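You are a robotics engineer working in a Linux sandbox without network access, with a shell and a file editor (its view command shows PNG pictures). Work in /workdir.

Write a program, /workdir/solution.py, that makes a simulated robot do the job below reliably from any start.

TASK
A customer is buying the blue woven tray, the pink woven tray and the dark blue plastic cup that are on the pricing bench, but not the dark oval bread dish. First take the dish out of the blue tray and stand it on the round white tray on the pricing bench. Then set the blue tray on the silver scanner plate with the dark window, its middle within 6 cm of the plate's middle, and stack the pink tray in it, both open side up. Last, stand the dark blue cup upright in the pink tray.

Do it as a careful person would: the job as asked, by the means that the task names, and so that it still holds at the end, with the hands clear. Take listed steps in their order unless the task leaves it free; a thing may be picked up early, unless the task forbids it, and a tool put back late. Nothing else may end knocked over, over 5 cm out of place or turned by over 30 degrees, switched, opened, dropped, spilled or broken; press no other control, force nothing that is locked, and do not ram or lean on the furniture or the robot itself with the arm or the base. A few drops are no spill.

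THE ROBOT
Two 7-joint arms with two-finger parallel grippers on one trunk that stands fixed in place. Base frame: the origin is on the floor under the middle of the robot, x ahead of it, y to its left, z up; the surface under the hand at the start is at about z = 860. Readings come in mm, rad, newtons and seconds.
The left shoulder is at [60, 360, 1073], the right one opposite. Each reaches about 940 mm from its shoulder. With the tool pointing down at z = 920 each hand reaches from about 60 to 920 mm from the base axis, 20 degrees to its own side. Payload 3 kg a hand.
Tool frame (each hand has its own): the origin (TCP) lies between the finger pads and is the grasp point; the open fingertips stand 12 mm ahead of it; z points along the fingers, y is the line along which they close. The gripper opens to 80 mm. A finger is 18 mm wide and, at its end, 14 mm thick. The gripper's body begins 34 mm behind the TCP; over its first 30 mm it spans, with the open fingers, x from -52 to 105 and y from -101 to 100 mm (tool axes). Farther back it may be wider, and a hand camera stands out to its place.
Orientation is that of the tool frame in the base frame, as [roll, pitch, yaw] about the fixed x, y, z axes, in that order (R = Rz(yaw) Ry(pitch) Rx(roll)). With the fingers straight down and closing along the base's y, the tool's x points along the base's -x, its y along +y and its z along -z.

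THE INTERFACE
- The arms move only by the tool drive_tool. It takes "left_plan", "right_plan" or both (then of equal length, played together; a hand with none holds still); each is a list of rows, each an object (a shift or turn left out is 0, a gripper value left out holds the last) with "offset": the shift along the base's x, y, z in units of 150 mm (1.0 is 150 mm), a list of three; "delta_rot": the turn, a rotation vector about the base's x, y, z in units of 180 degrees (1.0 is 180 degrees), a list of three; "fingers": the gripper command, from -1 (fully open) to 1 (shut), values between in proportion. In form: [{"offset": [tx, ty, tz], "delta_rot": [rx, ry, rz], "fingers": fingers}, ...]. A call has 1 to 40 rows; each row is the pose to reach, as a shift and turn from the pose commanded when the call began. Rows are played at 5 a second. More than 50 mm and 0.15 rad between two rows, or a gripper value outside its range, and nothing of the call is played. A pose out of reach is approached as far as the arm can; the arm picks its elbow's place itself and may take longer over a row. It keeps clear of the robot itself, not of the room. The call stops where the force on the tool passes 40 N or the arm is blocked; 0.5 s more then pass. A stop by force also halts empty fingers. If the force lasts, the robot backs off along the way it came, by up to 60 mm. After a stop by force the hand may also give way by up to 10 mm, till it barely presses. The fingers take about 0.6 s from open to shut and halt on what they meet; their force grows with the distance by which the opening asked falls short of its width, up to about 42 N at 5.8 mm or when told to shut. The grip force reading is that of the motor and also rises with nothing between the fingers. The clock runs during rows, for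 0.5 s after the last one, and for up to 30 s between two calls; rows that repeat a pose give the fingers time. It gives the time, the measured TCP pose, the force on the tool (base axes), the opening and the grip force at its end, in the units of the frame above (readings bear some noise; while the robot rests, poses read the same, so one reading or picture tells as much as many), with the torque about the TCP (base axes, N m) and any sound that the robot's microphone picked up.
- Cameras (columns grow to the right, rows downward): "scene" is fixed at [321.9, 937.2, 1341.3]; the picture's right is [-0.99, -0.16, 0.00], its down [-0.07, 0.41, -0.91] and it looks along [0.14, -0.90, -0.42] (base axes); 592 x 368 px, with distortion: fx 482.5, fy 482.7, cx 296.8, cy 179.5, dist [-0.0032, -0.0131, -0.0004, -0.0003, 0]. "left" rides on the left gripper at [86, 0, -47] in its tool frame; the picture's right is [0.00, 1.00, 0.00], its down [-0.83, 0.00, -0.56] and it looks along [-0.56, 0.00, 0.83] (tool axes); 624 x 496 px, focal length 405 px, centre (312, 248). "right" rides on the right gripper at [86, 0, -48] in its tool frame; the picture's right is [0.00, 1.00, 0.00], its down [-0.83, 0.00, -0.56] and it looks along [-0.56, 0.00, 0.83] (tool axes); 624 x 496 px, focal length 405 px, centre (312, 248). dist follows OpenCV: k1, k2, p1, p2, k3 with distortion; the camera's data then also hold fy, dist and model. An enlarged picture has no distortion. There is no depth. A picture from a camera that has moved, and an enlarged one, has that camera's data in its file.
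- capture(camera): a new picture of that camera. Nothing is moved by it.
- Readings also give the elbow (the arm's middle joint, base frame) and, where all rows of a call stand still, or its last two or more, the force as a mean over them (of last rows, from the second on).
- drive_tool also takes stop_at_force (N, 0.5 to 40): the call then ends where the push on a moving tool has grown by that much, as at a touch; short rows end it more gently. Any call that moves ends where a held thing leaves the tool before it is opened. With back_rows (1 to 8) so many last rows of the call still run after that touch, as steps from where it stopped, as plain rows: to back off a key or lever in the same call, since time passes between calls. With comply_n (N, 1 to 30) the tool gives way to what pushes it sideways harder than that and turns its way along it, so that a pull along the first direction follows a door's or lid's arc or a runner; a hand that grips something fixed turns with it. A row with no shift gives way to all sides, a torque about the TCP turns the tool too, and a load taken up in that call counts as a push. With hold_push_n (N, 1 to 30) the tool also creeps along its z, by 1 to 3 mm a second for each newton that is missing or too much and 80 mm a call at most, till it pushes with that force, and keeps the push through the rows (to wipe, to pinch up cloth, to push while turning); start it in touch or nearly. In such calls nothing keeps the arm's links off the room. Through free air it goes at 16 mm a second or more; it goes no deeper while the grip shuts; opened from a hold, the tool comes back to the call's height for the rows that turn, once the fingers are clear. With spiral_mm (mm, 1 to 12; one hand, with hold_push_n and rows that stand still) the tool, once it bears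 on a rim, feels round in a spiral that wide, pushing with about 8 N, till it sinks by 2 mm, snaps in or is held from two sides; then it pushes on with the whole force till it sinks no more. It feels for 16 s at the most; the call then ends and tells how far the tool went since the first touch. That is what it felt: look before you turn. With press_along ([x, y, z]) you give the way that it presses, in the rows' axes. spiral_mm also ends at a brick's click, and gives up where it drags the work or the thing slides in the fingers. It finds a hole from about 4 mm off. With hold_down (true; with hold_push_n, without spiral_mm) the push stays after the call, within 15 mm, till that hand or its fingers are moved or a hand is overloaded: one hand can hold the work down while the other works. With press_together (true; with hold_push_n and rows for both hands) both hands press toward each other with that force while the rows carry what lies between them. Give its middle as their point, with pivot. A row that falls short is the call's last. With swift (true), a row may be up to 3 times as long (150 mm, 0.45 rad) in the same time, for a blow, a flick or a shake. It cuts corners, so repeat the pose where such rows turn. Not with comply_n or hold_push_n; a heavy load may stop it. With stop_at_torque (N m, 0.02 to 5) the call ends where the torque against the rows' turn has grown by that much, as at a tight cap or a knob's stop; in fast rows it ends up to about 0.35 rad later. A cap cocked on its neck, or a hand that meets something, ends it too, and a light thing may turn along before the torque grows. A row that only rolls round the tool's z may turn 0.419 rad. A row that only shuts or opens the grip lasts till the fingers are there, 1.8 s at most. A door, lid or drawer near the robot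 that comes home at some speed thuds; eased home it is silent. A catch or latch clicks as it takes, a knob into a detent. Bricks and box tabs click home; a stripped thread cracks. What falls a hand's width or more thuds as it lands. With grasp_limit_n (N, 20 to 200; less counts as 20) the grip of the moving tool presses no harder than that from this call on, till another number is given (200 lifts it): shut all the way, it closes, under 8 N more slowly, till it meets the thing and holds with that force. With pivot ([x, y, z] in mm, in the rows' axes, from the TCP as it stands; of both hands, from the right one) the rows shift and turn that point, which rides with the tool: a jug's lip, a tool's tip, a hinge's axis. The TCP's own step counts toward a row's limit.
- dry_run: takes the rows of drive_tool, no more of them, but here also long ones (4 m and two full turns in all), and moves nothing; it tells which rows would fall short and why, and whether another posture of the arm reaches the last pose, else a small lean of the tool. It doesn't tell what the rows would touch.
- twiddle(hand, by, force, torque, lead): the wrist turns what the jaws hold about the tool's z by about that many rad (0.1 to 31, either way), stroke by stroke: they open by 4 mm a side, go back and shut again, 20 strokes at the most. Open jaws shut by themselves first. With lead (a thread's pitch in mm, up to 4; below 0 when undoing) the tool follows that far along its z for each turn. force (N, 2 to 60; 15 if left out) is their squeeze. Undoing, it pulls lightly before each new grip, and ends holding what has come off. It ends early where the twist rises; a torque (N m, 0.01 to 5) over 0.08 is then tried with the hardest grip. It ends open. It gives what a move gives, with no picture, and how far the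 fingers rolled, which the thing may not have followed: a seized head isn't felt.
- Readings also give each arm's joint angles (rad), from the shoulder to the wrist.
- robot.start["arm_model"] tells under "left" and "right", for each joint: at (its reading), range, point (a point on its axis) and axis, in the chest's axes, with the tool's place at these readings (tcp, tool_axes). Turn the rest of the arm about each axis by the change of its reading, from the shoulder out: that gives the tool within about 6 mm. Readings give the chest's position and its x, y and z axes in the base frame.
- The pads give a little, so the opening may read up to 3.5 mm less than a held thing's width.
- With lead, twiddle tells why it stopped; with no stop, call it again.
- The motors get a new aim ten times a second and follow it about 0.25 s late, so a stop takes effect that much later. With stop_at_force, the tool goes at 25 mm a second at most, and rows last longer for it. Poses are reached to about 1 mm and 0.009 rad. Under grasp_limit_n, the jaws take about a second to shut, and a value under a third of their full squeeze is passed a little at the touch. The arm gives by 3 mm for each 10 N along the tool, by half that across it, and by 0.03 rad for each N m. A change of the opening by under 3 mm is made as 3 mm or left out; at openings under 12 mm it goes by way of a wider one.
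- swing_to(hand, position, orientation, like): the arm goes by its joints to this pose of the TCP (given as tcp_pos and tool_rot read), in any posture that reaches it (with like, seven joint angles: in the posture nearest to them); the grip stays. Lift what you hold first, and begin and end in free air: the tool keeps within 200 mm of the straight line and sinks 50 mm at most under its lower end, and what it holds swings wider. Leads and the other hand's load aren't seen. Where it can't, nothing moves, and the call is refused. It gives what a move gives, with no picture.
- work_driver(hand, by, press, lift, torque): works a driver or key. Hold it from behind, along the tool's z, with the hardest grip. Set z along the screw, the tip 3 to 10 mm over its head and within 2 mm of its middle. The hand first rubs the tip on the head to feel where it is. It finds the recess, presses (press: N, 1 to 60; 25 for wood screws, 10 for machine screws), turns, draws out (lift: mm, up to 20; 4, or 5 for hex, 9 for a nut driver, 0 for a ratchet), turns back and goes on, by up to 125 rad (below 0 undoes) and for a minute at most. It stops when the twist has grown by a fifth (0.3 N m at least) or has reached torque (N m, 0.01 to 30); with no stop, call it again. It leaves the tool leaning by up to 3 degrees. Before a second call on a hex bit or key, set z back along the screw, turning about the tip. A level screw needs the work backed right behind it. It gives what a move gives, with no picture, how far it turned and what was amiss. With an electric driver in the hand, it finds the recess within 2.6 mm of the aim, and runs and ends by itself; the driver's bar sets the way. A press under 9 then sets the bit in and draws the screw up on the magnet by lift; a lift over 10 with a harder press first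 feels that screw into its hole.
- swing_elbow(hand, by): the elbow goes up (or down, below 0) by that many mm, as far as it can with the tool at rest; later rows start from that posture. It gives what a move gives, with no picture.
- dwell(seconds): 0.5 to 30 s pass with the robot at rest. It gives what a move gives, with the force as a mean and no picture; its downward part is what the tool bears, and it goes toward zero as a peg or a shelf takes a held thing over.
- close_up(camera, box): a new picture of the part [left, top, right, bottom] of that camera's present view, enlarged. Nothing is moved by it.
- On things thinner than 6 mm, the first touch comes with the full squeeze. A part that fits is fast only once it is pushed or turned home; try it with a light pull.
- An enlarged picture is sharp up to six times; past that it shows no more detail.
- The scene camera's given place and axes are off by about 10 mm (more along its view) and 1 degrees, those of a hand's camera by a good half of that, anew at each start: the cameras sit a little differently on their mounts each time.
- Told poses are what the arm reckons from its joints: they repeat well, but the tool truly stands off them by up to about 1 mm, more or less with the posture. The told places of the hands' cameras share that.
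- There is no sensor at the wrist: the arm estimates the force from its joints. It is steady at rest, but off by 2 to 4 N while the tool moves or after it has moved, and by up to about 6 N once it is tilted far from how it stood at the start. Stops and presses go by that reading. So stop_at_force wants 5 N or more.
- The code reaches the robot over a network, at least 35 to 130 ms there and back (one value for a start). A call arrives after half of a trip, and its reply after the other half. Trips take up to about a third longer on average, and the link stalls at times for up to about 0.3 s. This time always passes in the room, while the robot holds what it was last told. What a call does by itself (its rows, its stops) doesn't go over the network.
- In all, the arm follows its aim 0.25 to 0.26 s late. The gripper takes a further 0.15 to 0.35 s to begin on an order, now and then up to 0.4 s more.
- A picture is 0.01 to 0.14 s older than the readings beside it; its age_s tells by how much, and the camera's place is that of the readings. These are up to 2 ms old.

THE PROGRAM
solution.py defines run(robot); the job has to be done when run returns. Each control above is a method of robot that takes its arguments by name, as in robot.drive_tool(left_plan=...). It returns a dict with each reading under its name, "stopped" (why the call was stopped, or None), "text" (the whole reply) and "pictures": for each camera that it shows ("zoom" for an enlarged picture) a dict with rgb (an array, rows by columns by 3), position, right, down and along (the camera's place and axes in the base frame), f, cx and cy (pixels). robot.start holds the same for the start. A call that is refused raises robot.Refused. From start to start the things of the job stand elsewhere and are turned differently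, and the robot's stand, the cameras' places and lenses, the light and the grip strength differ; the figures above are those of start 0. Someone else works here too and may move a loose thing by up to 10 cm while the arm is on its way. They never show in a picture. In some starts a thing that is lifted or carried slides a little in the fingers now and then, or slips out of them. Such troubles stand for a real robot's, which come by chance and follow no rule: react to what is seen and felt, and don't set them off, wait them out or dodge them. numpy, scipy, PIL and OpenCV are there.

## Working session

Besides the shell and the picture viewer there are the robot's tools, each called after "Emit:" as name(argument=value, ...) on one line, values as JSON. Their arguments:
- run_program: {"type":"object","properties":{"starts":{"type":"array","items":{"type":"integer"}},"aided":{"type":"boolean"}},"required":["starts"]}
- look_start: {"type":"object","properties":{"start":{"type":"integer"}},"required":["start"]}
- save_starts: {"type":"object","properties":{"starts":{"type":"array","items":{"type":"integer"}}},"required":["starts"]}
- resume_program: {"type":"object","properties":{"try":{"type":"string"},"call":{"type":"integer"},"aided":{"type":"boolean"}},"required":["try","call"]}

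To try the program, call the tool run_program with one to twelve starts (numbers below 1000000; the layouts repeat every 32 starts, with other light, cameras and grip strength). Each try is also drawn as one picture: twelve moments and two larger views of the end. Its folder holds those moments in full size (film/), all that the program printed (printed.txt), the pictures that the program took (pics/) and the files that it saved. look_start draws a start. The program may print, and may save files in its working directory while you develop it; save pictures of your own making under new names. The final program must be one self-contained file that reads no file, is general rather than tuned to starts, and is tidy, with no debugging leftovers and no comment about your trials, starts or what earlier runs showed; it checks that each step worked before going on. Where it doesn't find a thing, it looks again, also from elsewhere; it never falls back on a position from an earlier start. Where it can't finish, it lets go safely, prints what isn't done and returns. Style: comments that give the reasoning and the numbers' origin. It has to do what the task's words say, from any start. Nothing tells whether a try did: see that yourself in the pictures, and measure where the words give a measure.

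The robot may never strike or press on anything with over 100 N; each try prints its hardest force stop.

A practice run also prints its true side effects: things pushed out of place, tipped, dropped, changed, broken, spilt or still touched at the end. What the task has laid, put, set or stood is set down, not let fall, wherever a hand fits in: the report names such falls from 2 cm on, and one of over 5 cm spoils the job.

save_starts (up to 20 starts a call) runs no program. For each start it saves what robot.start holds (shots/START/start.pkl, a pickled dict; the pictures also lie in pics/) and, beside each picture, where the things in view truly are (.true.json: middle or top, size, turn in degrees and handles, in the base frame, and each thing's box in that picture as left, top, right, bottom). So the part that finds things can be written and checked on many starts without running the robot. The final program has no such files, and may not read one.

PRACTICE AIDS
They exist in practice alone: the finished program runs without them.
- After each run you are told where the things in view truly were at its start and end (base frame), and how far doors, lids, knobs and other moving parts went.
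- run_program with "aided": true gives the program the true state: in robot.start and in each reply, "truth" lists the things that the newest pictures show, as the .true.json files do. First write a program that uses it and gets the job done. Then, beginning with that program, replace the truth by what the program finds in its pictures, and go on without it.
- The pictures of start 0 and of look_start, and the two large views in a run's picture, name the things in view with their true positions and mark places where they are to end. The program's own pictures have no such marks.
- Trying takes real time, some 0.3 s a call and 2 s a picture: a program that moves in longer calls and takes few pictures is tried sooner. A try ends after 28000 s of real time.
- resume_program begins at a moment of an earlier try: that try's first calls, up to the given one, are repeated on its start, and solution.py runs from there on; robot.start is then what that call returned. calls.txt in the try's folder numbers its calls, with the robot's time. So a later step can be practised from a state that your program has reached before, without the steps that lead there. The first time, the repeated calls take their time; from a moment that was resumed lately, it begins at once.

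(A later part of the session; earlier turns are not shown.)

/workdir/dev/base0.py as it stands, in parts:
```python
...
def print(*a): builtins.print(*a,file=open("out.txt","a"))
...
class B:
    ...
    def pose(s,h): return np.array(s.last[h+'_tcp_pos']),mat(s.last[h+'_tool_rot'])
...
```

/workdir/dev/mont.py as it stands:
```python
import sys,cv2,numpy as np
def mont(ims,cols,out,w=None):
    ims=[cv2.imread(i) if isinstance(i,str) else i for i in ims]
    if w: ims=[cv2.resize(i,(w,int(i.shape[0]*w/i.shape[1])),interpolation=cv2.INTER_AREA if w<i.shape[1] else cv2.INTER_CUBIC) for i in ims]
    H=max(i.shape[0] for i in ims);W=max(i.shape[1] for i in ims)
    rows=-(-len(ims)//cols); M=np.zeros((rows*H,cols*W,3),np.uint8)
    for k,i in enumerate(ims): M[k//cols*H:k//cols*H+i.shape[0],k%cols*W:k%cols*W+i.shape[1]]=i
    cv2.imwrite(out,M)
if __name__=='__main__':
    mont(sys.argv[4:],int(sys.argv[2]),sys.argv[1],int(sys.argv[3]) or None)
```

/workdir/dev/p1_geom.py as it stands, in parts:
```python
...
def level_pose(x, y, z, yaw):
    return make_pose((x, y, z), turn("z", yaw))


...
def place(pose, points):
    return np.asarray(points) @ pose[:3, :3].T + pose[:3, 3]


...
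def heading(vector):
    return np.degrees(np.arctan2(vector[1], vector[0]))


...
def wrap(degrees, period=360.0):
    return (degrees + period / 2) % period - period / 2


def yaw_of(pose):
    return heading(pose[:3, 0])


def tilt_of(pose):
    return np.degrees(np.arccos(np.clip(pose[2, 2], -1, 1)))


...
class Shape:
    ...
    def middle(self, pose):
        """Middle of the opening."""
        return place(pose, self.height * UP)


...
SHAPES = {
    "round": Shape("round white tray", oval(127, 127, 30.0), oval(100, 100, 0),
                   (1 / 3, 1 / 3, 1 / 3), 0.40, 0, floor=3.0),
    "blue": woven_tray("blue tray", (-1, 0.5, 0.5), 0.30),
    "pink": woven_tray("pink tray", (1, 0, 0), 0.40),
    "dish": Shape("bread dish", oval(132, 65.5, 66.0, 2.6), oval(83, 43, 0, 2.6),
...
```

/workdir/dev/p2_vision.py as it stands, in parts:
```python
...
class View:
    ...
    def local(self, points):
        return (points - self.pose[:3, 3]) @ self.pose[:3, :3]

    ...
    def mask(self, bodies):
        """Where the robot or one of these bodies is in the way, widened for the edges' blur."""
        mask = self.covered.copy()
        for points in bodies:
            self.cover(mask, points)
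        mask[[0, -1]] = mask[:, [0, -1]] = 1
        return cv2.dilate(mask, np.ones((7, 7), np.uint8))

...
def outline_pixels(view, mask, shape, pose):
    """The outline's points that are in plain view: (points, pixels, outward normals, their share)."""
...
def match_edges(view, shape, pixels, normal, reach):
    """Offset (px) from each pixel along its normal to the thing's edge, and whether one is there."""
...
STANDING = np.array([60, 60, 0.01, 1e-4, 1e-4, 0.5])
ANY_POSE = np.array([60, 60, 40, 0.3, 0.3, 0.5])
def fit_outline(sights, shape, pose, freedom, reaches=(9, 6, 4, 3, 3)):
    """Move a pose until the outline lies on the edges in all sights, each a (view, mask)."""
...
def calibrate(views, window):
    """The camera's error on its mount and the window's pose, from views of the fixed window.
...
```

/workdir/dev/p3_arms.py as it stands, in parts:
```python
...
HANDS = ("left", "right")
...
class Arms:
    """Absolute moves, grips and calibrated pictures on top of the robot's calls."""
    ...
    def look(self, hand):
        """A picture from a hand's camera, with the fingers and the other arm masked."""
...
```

```bash
cd /workdir; cat runs/007_start20/out.txt | cut -c1-200; python3 - <<'E'
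import pickle
s=pickle.load(open('runs/007_start4/shots.pkl','rb'))
for t in s[0]['truth']: print(t)
print(s[0]['read'].keys())
print(s[0]['pic'].keys())
E
```

```text
  #1 t2.4 l n8 [511.3, 250.1, 1393.6] F [1.1, -0.6, -0.7] op 80.0 0.1 
  #1 t2.4 r n8 [512.1, -350.3, 1393.7] F [-0.1, -1.2, -1.9] op 80.0 0.0 
right 260 420 0 (591.4 -200.6 1231.0 y-163.3 t177.7) True -45.0
  #4 dry every row is in reach
  #5 t4.9 r n7 [591.6, -200.4, 1231.0] F [0.4, -0.6, -1.1] op 80.0 0.0 
   off [ 0.2  0.2 -0. ] [-0.3 -0.   0. ]
right 150 230 0 (697.9 -168.6 1043.0 y-163.3 t179.0) True -45.0
  #7 dry every row is in reach
  #8 t7.0 r n6 [697.4, -168.8, 1042.3] F [-0.2, 0.9, -2.4] op 80.0 0.0 
   off [-0.5 -0.2 -0.7] [-0.   0.3 -0.1]
right 150 230 70 (662.3 -135.6 1027.0 y-108.2 t143.0) True -4.495596397028237
  #10 dry every row is in reach
  #11 t10.1 r n11 [661.4, -135.2, 1026.6] F [1.6, 0.1, -2.5] op 80.0 0.0 
   off [-0.9  0.4 -0.4] [-0.1 -0.1  0.3]
right 150 230 -60 (691.1 -211.0 1030.8 y149.0 t147.9) True -79.67115658451905
  #13 dry every row is in reach
  #14 t14.9 r n19 [690.8, -211.0, 1030.7] F [0.7, 1.8, -0.7] op 80.0 0.0 
   off [-0.3 -0.  -0.1] [-0.2 -0.1 -0. ]
right 230 330 35 (671.1 -262.5 1145.7 y-128.3 t179.2) True -2.18815847216149
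  #16 dry every row is in reach
  #17 t18.4 r n13 [670.9, -262.7, 1145.4] F [-1.1, 2.0, -1.3] op 80.0 0.1 
   off [-0.2 -0.2 -0.3] [-0.  -0.1  0.2]
right 230 330 -25 (618.1 -129.3 1145.7 y171.7 t179.2) True -75.89422452486967
  #19 dry every row is in reach
  #20 t21.2 r n9 [617.4, -129.3, 1145.6] F [-0.3, 0.7, -1.0] op 80.0 0.0 
   off [-0.7  0.  -0.1] [-0.1 -0.  -0.2]
right 230 330 70 (587.6 -158.0 1128.9 y-108.7 t142.1) True -7.26104671317961
  #22 dry every row is in reach
  #23 t24.9 r n14 [586.7, -158.3, 1128.6] F [2.5, 0.6, -0.8] op 80.0 0.0 
   off [-0.9 -0.3 -0.3] [-0.  -0.2  0.1]
right 230 330 -60 (616.3 -233.4 1132.9 y149.3 t147.1) True -77.35332732733303
  #25 dry every row is in reach
  #26 t29.6 r n19 [616.0, -233.4, 1132.7] F [1.9, -0.3, 0.7] op 80.0 0.0 
   off [-0.3  0.  -0.2] [0.2 0.1 0.1]
  #28 t32.0 r n8 [512.1, -349.7, 1393.5] F [1.0, 2.5, -0.1] op 80.0 0.0 
  #29 t34.1 r n7 [473.8, -396.1, 1363.4] F [-0.5, 1.2, 0.3] op 80.0 0.1 
left 260 420 0 (617.7 -46.4 1231.0 y143.9 t177.7) False 45.0
  #30 dry every row is in reach
  #31 t36.8 l n9 [617.8, -46.3, 1230.7] F [0.5, 0.8, -2.0] op 80.0 0.1 
   off [ 0.1  0.1 -0.3] [ 0.2 -0.1 -0.1]
left 150 230 0 (707.6 -111.8 1043.0 y143.9 t179.0) False 45.0
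  #33 dry left hand would fall short: row 1 (row 1: the arm is stretched; short by 77.0 mm and 0.0 rad; no clear posture reaches the last pose from here; it does with the tool turn
left 150 230 -70 (663.1 -131.2 1027.0 y88.9 t143.0) True 1.832578099055695
  #34 dry every row is in reach
  #35 t40.1 l n11 [663.1, -131.2, 1026.9] F [-1.7, 1.5, -0.8] op 80.0 0.2 
   off [ 0.   0.  -0.1] [-0.1 -0.1  0.2]
left 150 230 60 (715.2 -69.6 1030.8 y-168.4 t147.9) True 81.99559165299911
  #37 dry left hand would fall short: row 1, 2, 3 (row 1: the arm is stretched; short by 10.0 mm and 0.279 rad; another posture of the arm reaches the last pose)
left 230 330 -35 (713.5 -14.4 1145.7 y108.9 t179.2) False 3.5908409894810234
  #38 dry every row is in reach
  #39 t42.7 l n7 [713.6, -14.5, 1145.6] F [0.0, 0.6, -0.6] op 80.0 0.1 
   off [ 0.1 -0.1 -0.1] [ 0.  -0.1  0.2]
left 230 330 25 (619.3 -122.5 1145.7 y168.9 t179.2) False 74.81313773463387
  #41 dry every row is in reach
  #42 t45.4 l n9 [619.1, -122.8, 1145.6] F [-0.1, 0.1, 0.4] op 80.0 0.1 
   off [-0.2 -0.3 -0.1] [0.1 0.1 0.1]
left 230 330 -70 (600.0 -85.3 1128.9 y89.3 t142.1) True 3.805078129765377
  #44 dry every row is in reach
  #45 t49.1 l n14 [599.8, -84.9, 1128.9] F [-2.4, 0.9, -0.3] op 80.0 0.0 
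   off [-0.2  0.4  0. ] [-0.  -0.1  0.1]
left 230 330 60 (652.1 -23.6 1132.9 y-168.7 t147.1) True 80.35674731916572
  #47 dry every row is in reach
  #48 t51.9 l n19 [621.0, -56.1, 1130.4] F [0.0, 0.3, -0.3] op 80.0 0.0  left hand out of reach, approached as far as the arm can: row 9 (row 9: the arm is stretched; short by 5.0 mm and 0.122 rad)
   off [-31.1 -32.5  -2.5] [ 35.4  -8.7 -63.3]
  #50 t55.2 l n11 [512.1, 250.9, 1393.5] F [0.1, -0.4, -0.4] op 80.0 0.2 
cpu 0.305634689
{'name': 'bread dish', 'centre': [550.0, -410.0, 898.0], 'size': [264.0, 131.0, 67.0], 'yaw': 0.0, 'tilt': 0, 'foot_top_z': [864.0, 932.0]}
{'name': 'round tray', 'centre': [413.0, -110.0, 876.0], 'size': [254.0, 254.0, 32.0], 'yaw': 85.0, 'tilt': 0, 'foot_top_z': [860.0, 892.0]}
{'name': 'woven tray', 'centre': [550.0, -410.0, 891.0], 'size': [275.0, 407.0, 63.0], 'yaw': -90.0, 'tilt': 0, 'foot_top_z': [860.0, 923.0]}
{'name': 'scanner plate', 'top': [710.0, -100.0, 862.0], 'size': [200.0, 280.0], 'yaw': -90.0}
{'name': 'woven tray', 'centre': [681.0, 353.0, 891.0], 'size': [275.0, 407.0, 63.0], 'yaw': -157.0, 'tilt': 0, 'foot_top_z': [860.0, 923.0]}
{'name': 'plastic cup', 'centre': [370.0, 90.0, 910.0], 'size': [74.0, 72.0, 100.0], 'yaw': -179.0, 'tilt': 0, 'foot_top_z': [860.0, 960.0]}
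{'name': 'new tray', 'top': [681.0, 353.0, 864.0], 'size': [177.0, 264.0], 'yaw': -157.0}
dict_keys(['stopped', 'time_s', 'left_tcp_pos', 'left_tool_rot', 'left_contact_force', 'left_torque', 'left_opening', 'left_gripper_force', 'left_joint angles', 'left_elbow', 'right_tcp_pos', 'right_tool_rot', 'right_contact_force', 'right_torque', 'right_opening', 'right_gripper_force', 'right_joint angles', 'right_elbow', "left joints allow a turn about the tool's z of", "right joints allow a turn about the tool's z of", 'chest position', 'chest axes'])
dict_keys(['position', 'right', 'down', 'along', 'f', 'cx', 'cy', 'age_s', 'rgb'])
```

```bash
cd /workdir; python3 dev/mont.py view/m1.png 4 1600 runs/007_start4/pics/00[236]_*.png runs/007_start4/pics/01[037]_*.png runs/007_start4/pics/02[047]_*.png runs/007_start4/pics/031_*.png runs/007_start4/pics/037_*.png runs/007_start4/pics/040_*.png
```

```text
(no output)
```

View /workdir/view/m1.png

```text
read_image /workdir/view/m1.png failed: ret.returncode=1, ret.stderr=b'convert: the picture is 6400x3813 pixels; each side may be at most 4096\n'
```

```bash
cd /workdir; python3 dev/mont.py view/m1.png 4 420 runs/007_start4/pics/00[236]_*.png runs/007_start4/pics/01[037]_*.png runs/007_start4/pics/02[047]_*.png runs/007_start4/pics/031_*.png runs/007_start4/pics/037_*.png runs/007_start4/pics/040_*.png
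```

```text
(no output)
```

View /workdir/view/m1.png

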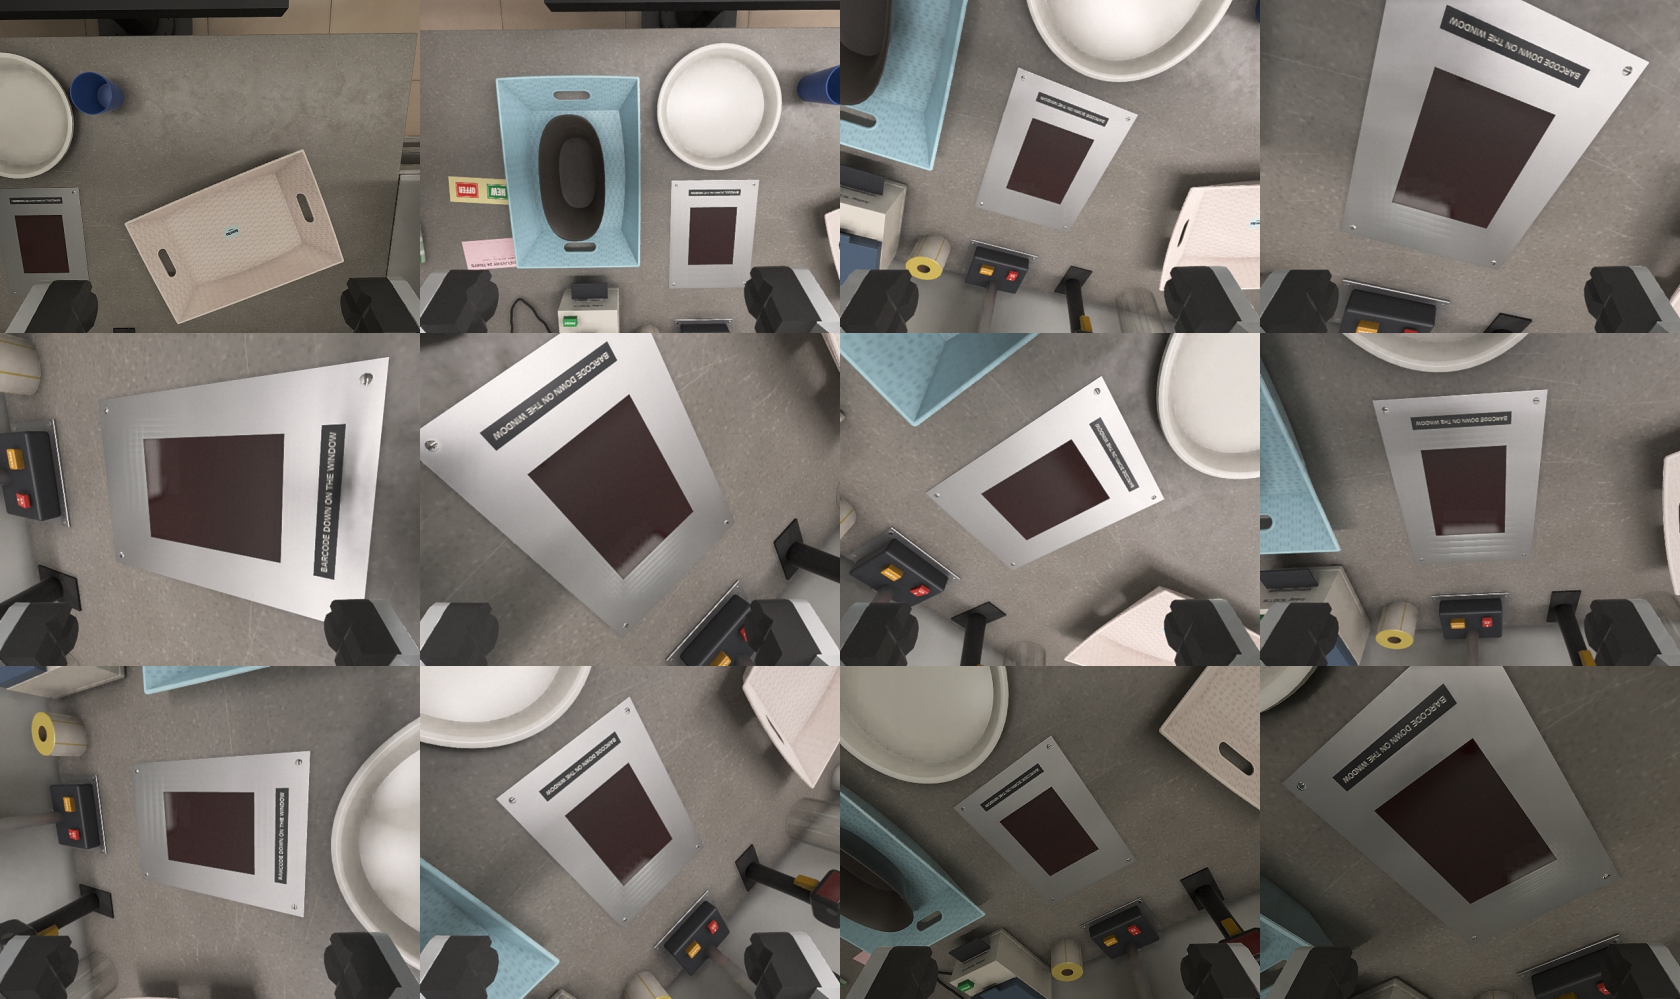

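```bash
cd /workdir/dev; cat > off.py <<'E'
# offline helpers: rebuild masked views from a run's shots.pkl
import os,pickle,time,sys
_d=os.path.dirname(os.path.abspath(__file__)) if '__file__' in globals() else '/workdir/dev'
for _p in ('p1_geom.py','p2_vision.py','p3_arms.py','p4_plan.py','p5_job.py'):
    if os.path.exists('/workdir/dev/'+_p): exec(compile(open('/workdir/dev/'+_p).read(),'/workdir/dev/'+_p,'exec'))
np.set_printoptions(precision=2,suppress=True,linewidth=200)
def P(T): return "(%.1f %.1f %.1f y%.1f t%.1f)" % (*T[:3, 3], yaw_of(T), tilt_of(T))
class _Fake:
    def __init__(s,shot): s.start=shot['read']; s.shot=shot
    def capture(s,camera): return {'pictures':{camera:s.shot['pic']}}
def view_of(shot,mount=np.zeros(6)):
    a=Arms(_Fake(shot)); a.mount[shot['cam']]=mount
    return a.look(shot['cam'])
def load(run): return pickle.load(open('/workdir/runs/%s/shots.pkl'%run,'rb'))
def truth_poses(truth):
    out={}
    for t in truth:
        n=t['name']
        if n=='scanner plate': out['plate']=level_pose(*t['top'],0)
        elif n=='bread dish': out['dish']=level_pose(*t['centre'][:2],t['foot_top_z'][0],t['yaw'])
        elif n=='round tray': out['round']=level_pose(*t['centre'][:2],t['foot_top_z'][0],0)
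        elif n=='plastic cup': out['cup']=level_pose(*t['centre'][:2],t['foot_top_z'][0],0)
        elif n=='woven tray': out['blue' if t['centre'][1]<-200 else 'pink']=level_pose(*t['centre'][:2],t['foot_top_z'][0],t['yaw']+90)
    return out
E
cat > t3.py <<'E'
exec(open('/workdir/dev/off.py').read())
for run in ('007_start4','007_start20'):
    S=load(run); T={}
    for s in S: T.update(truth_poses(s['truth']))
    print(run,{k:P(v) for k,v in T.items()})
    for hand in HANDS:
        sh=[s for s in S if s['cam']==hand]
        n=len(sh)
        subsets=[list(range(1,n)),[0,1],[0,2],[0,2,3],[0,1,5,6],[0,5,6],[1,5,6],[0,7,8],[1,3,4],[0,3,4],[0,1,3],[0,1,2,3]] if n==9 else [list(range(1,n)),[0,1],[0,2],[0,1,2],[0,1,3,4],[0,2,3,4],[0,5,4]]
        for ids in subsets:
            vs=[view_of(sh[i]) for i in ids]
            t=time.time(); m,w=calibrate(vs,T['plate'])
            print(hand,ids,m[:3],np.degrees(m[3:]),w[:2,3]-T['plate'][:2,3],round(yaw_of(w),2),round(time.time()-t,2))
E
python3 t3.py
```

```text
007_start4 {'dish': '(550.0 -410.0 864.0 y0.0 t0.0)', 'round': '(413.0 -110.0 860.0 y0.0 t0.0)', 'blue': '(550.0 -410.0 860.0 y0.0 t0.0)', 'plate': '(710.0 -100.0 862.0 y0.0 t0.0)', 'pink': '(681.0 353.0 860.0 y-67.0 t0.0)', 'cup': '(370.0 90.0 860.0 y0.0 t0.0)'}
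left [1, 2, 3, 4, 5, 6, 7, 8] [-2.98 -1.06  9.6 ] [0.7  0.2  0.48] [-0.01  0.83] 0.17 0.26
left [0, 1] [ 2.28 -2.42  7.23] [0.69 0.16 0.17] [2.05 5.35] 0.48 0.04
left [0, 2] [ 0.34 -4.66  7.77] [0.66 0.31 0.26] [-1.11  6.09] 0.42 0.04
left [0, 2, 3] [-2.56 -1.29  9.76] [0.68 0.17 0.53] [0.11 1.05] 0.12 0.07
left [0, 1, 5, 6] [-2.31 -0.62  9.29] [0.72 0.11 0.5 ] [0.44 0.53] 0.13 0.09
left [0, 5, 6] [-2.44 -0.64  9.47] [0.71 0.12 0.52] [0.37 0.58] 0.11 0.07
left [1, 5, 6] [-3.07 -0.99  8.16] [0.67 0.19 0.22] [0.22 0.46] 0.42 0.06
left [0, 7, 8] [-2.88 -1.12  9.15] [0.72 0.19 0.52] [-0.19  1.04] 0.17 0.06
left [1, 3, 4] [-2.9  -1.06  9.57] [0.7  0.21 0.44] [0.13 0.81] 0.21 0.09
left [0, 3, 4] [-2.69 -1.03  9.75] [0.69 0.16 0.53] [0.02 0.93] 0.11 0.08
left [0, 1, 3] [-2.28 -1.21  9.4 ] [0.72 0.15 0.47] [0.34 1.09] 0.2 0.06
left [0, 1, 2, 3] [-2.46 -1.29  9.64] [0.7  0.17 0.5 ] [0.19 1.08] 0.15 0.1
right [1, 2, 3, 4, 5, 6, 7, 8] [ 2.71  1.12 11.19] [-0.38  0.25  0.56] [0.33 0.94] -0.03 0.3
right [0, 1] [-0.52 -0.84  7.82] [-0.26  0.17  0.77] [-1.34 -3.27] -0.23 0.03
right [0, 2] [-0.67 -1.45  9.28] [-0.33  0.17  0.73] [-1.67 -3.69] -0.21 0.04
right [0, 2, 3] [ 2.16  1.19 11.66] [-0.38  0.29  0.54] [0.43 0.69] -0.01 0.07
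right [0, 1, 5, 6] [ 2.57  1.72 10.91] [-0.32  0.26  0.47] [0.53 1.23] 0.07 0.09
right [0, 5, 6] [ 2.7   1.7  11.08] [-0.34  0.25  0.45] [0.52 1.19] 0.09 0.06
right [1, 5, 6] [ 2.05  1.98 10.01] [-0.29  0.34  0.32] [0.58 1.21] 0.23 0.06
right [0, 7, 8] [ 2.65  0.92 11.26] [-0.4   0.26  0.51] [0.48 1.16] 0.01 0.07
right [1, 3, 4] [ 2.48  0.87 11.13] [-0.37  0.26  0.54] [0.14 0.64] -0.01 0.08
right [0, 3, 4] [ 2.51  0.92 11.49] [-0.39  0.26  0.55] [0.19 0.56] -0.02 0.07
right [0, 1, 3] [ 1.64  1.   11.69] [-0.41  0.31  0.5 ] [0.86 0.82] 0.04 0.07
right [0, 1, 2, 3] [ 2.07  1.16 11.59] [-0.37  0.28  0.55] [0.5  0.69] -0.02 0.09
007_start20 {'dish': '(600.0 -460.0 864.0 y0.0 t0.0)', 'round': '(429.0 -158.0 860.0 y0.0 t0.0)', 'blue': '(600.0 -460.0 860.0 y0.0 t0.0)', 'plate': '(760.0 -150.0 862.0 y0.0 t0.0)', 'pink': '(674.0 374.0 860.0 y-57.0 t0.0)', 'cup': '(419.0 75.0 860.0 y0.0 t0.0)'}
left [1, 2, 3, 4, 5, 6] [-3.08 -6.    2.83] [-0.18 -0.5  -0.19] [-1.15 -0.24] -0.01 0.19
left [0, 1] [ 0.02 -2.31  1.52] [-0.08 -0.74 -0.12] [ 2.01 -1.5 ] -0.1 0.04
left [0, 2] [-2.96 -4.99  3.45] [-0.15 -0.6  -0.04] [-1.69 -0.93] -0.13 0.04
left [0, 1, 2] [-2.81 -5.45  3.21] [-0.15 -0.59 -0.11] [-1.37 -0.69] -0.07 0.07
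left [0, 1, 3, 4] [-2.24 -5.62  2.9 ] [-0.15 -0.62 -0.18] [-0.91 -0.54] -0.05 0.09
left [0, 2, 3, 4] [-2.59 -5.77  3.23] [-0.16 -0.6  -0.18] [-1.09 -0.44] -0.03 0.09
left [0, 5, 4] [-2.39 -5.35  2.23] [-0.07 -0.58 -0.23] [-1.15 -0.26] 0.02 0.06
right [1, 2, 3, 4, 5, 6, 7, 8] [-2.94  3.16 -1.49] [-0.24 -0.55  0.15] [-0.18 -0.62] -0.27 0.25
right [0, 1] [-3.93  3.64 -0.17] [-0.37 -0.34 -0.01] [1.63 0.93] 0.02 0.04
right [0, 2] [-2.87  2.6  -0.59] [-0.25 -0.42  0.18] [-0.3   0.26] -0.19 0.04
right [0, 2, 3] [-3.74  2.79 -0.6 ] [-0.28 -0.48  0.18] [ 0.39 -1.  ] -0.24 0.07
right [0, 1, 5, 6] [-2.5   3.26 -1.62] [-0.24 -0.54 -0.07] [-0.42  0.03] -0.04 0.09
right [0, 5, 6] [-2.44  3.29 -1.53] [-0.24 -0.55 -0.1 ] [-0.48  0.1 ] -0.01 0.06
right [1, 5, 6] [-3.11  3.47 -3.34] [-0.22 -0.44 -0.19] [-0.54  0.08] 0.09 0.06
right [0, 7, 8] [-3.46  3.24 -1.36] [-0.24 -0.48  0.11] [-0.05 -0.56] -0.19 0.07
right [1, 3, 4] [-3.09  3.   -1.39] [-0.26 -0.53  0.2 ] [-0.12 -0.87] -0.32 0.08
right [0, 3, 4] [-3.22  3.03 -0.86] [-0.24 -0.5   0.18] [ 0.01 -0.92] -0.29 0.07
right [0, 1, 3] [-4.1   2.55 -0.56] [-0.38 -0.47  0.03] [ 0.84 -0.81] -0.08 0.07
right [0, 1, 2, 3] [-3.74  2.9  -0.61] [-0.29 -0.48  0.13] [ 0.41 -0.86] -0.2 0.12
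```

```bash
cd /workdir/dev; cat > t4.py <<'E'
exec(open('/workdir/dev/off.py').read())
for run in ('007_start4','007_start20'):
    S=load(run); T={}
    for s in S: T.update(truth_poses(s['truth']))
    VS=[]
    for hand in HANDS:
        sh=[s for s in S if s['cam']==hand]
        m,w=calibrate([view_of(s) for s in sh],T['plate'])
        VS+=[view_of(s,m) for s in sh]
    for n in SHAPES:
        sh=SHAPES[n]
        def sight(v): return (v,v.mask([place(T[o],np.vstack([SHAPES[o].rim,SHAPES[o].foot])) for o in SHAPES if o!=n and {o,n}!={'blue','dish'} and SHAPES[o].height>=sh.height]))
        ss=[sight(v) for v in VS]
        for name,fr in (('stand',STANDING),('free',ANY_POSE)):
            f=fit_outline(ss,sh,T[n],fr)
            print(run,n,name,'ALL',f.pose[:3,3]-T[n][:3,3],'mid',sh.middle(f.pose)-sh.middle(T[n]),round(yaw_of(f.pose)-yaw_of(T[n]),2),round(tilt_of(f.pose),2),round(f.support,2))
        for i,s in enumerate(ss):
            f=fit_outline([s],sh,T[n],ANY_POSE)
            if f.shown>.55: print('      ',i,'mid',sh.middle(f.pose)-sh.middle(T[n]),round(yaw_of(f.pose)-yaw_of(T[n]),2),round(tilt_of(f.pose),2),round(f.shown,2),round(f.support,2))
        # mean signed miss in mm
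        out=[]
        for v,mk in ss:
            pts,px,nm,sh_=outline_pixels(v,mk,sh,T[n])
            if len(pts)>8:
                ms,st=match_edges(v,sh,px,nm,4); loc=place(np.linalg.inv(T[n]),pts)
                out.append(np.c_[loc,ms*v.local(pts)[:,2]/v.f][st])
        out=np.vstack(out); ang=np.abs(wrap(heading(out.T),180))
        print('   miss by angle',[ (round(float(np.median(out[(ang>=a)&(ang<a+15)&(out[:,2]>sh.height-1),3])),1)) for a in range(0,90,15)], 'low',np.median(out[out[:,2]<1,3]) if n=='cup' else '', 'flank',np.median(out[(out[:,2]>1)&(out[:,2]<98),3]) if n=='cup' else '')
E
python3 t4.py 2>&1 | grep -v Warn
```

```text
007_start4 round stand ALL [0.1  0.83 0.  ] mid [0.1  0.83 0.  ] -0.0 0.0 1.0
007_start4 round free ALL [0.04 0.84 0.98] mid [0.04 0.88 0.98] -0.0 0.08 1.0
       9 mid [0.06 0.42 1.33] 0.0 0.17 1.0 1.0
   miss by angle [0.1, 0.0, 0.1, 0.4, 0.8, 1.1] low  flank 
007_start4 blue stand ALL [-0.64  1.38 -0.  ] mid [-0.64  1.38 -0.  ] 0.17 0.0 0.86
007_start4 blue free ALL [-0.54  0.95  0.19] mid [-0.24  1.26  0.18] -0.04 0.41 0.87
       9 mid [-0.18  1.23 -0.09] 0.04 0.7 1.0 0.98
   miss by angle [-1.5, -0.7, 1.1, 1.3, 1.4, 1.8] low  flank 
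007_start4 pink stand ALL [-1.11 -0.11 -0.  ] mid [-1.11 -0.11 -0.  ] -0.26 0.0 0.73
007_start4 pink free ALL [-0.66  0.98 -1.36] mid [-0.6   0.31 -1.37] -0.07 0.63 0.83
       0 mid [-0.87  1.36 -2.14] -0.29 0.53 0.95 1.0
   miss by angle [2.6, 1.1, 0.6, 0.6, 0.2, 0.1] low  flank 
007_start4 dish stand ALL [0.58 0.28 0.  ] mid [0.58 0.28 0.  ] 0.05 0.0 0.87
007_start4 dish free ALL [-1.03  1.64  3.28] mid [0.56 0.96 3.26] -0.35 1.49 0.98
       9 mid [ 0.75  0.18 -1.1 ] 0.18 0.71 1.0 1.0
   miss by angle [0.3, 0.2, -0.1, 0.2, -0.3, -0.2] low  flank 
007_start4 cup stand ALL [-0.16  0.46  0.  ] mid [-0.16  0.46  0.  ] -0.0 0.0 0.9
007_start4 cup free ALL [-0.17  1.51 -1.09] mid [-0.57 -2.01 -1.16] -0.0 2.05 0.89
       0 mid [0.02 3.06 8.51] -0.0 0.71 1.0 1.0
       9 mid [ 0.64 -0.5  10.29] -0.0 3.7 0.57 0.74
   miss by angle [0.8, 1.2, 0.8, 0.9, 0.9, 0.8] low 0.7666483754478447 flank 0.4028569881854827
007_start20 round stand ALL [-0.52  0.76  0.  ] mid [-0.52  0.76  0.  ] -0.0 0.0 1.0
007_start20 round free ALL [-0.51  0.69  0.63] mid [-0.67  0.72  0.63] -0.0 0.31 1.0
       0 mid [-1.38  1.62  1.46] -0.0 0.95 0.57 1.0
       7 mid [-0.24 -0.59  2.52] 0.0 0.16 1.0 1.0
   miss by angle [-0.3, -0.4, -0.2, 0.5, 0.6, 0.9] low  flank 
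007_start20 blue stand ALL [-2.1   0.47 -0.  ] mid [-2.1   0.47 -0.  ] 0.04 0.0 0.79
007_start20 blue free ALL [-2.   -0.07  0.64] mid [-1.59  0.52  0.64] -0.2 0.68 0.79
       7 mid [-1.36  0.23  0.79] -0.09 0.7 0.89 0.98
   miss by angle [-2.4, -1.6, 0.3, 0.6, 0.8, 0.9] low  flank 
007_start20 pink stand ALL [-1.1   0.14  0.  ] mid [-1.1   0.14  0.  ] 0.14 0.0 0.79
007_start20 pink free ALL [-0.36  0.53 -0.46] mid [-0.69 -0.26 -0.47] 0.3 0.81 0.83
       0 mid [-1.08  0.25 -0.43] 0.13 0.71 1.0 1.0
   miss by angle [0.6, 0.9, 0.7, 0.7, 0.6, 0.6] low  flank 
007_start20 dish stand ALL [-1.19 -0.81  0.  ] mid [-1.19 -0.81  0.  ] -0.27 0.0 0.89
007_start20 dish free ALL [-2.29  0.46  2.43] mid [-1.24 -0.39  2.41] -0.54 1.18 0.97
       7 mid [-0.09 -1.24 -2.45] -0.08 0.42 1.0 1.0
   miss by angle [-1.3, -0.6, -0.8, -0.9, -0.8, -0.8] low  flank 
007_start20 cup stand ALL [-0.87  0.61  0.  ] mid [-0.87  0.61  0.  ] 0.0 0.0 0.89
007_start20 cup free ALL [-0.65  1.67 -0.78] mid [-1.63 -1.5  -0.84] -0.01 1.92 0.9
       0 mid [-0.82  2.55  8.6 ] 0.0 0.79 1.0 1.0
   miss by angle [-0.4, 1.9, 1.7, 0.7, 1.2, 0.8] low 0.3502177575893114 flank 0.2132164052795265
```

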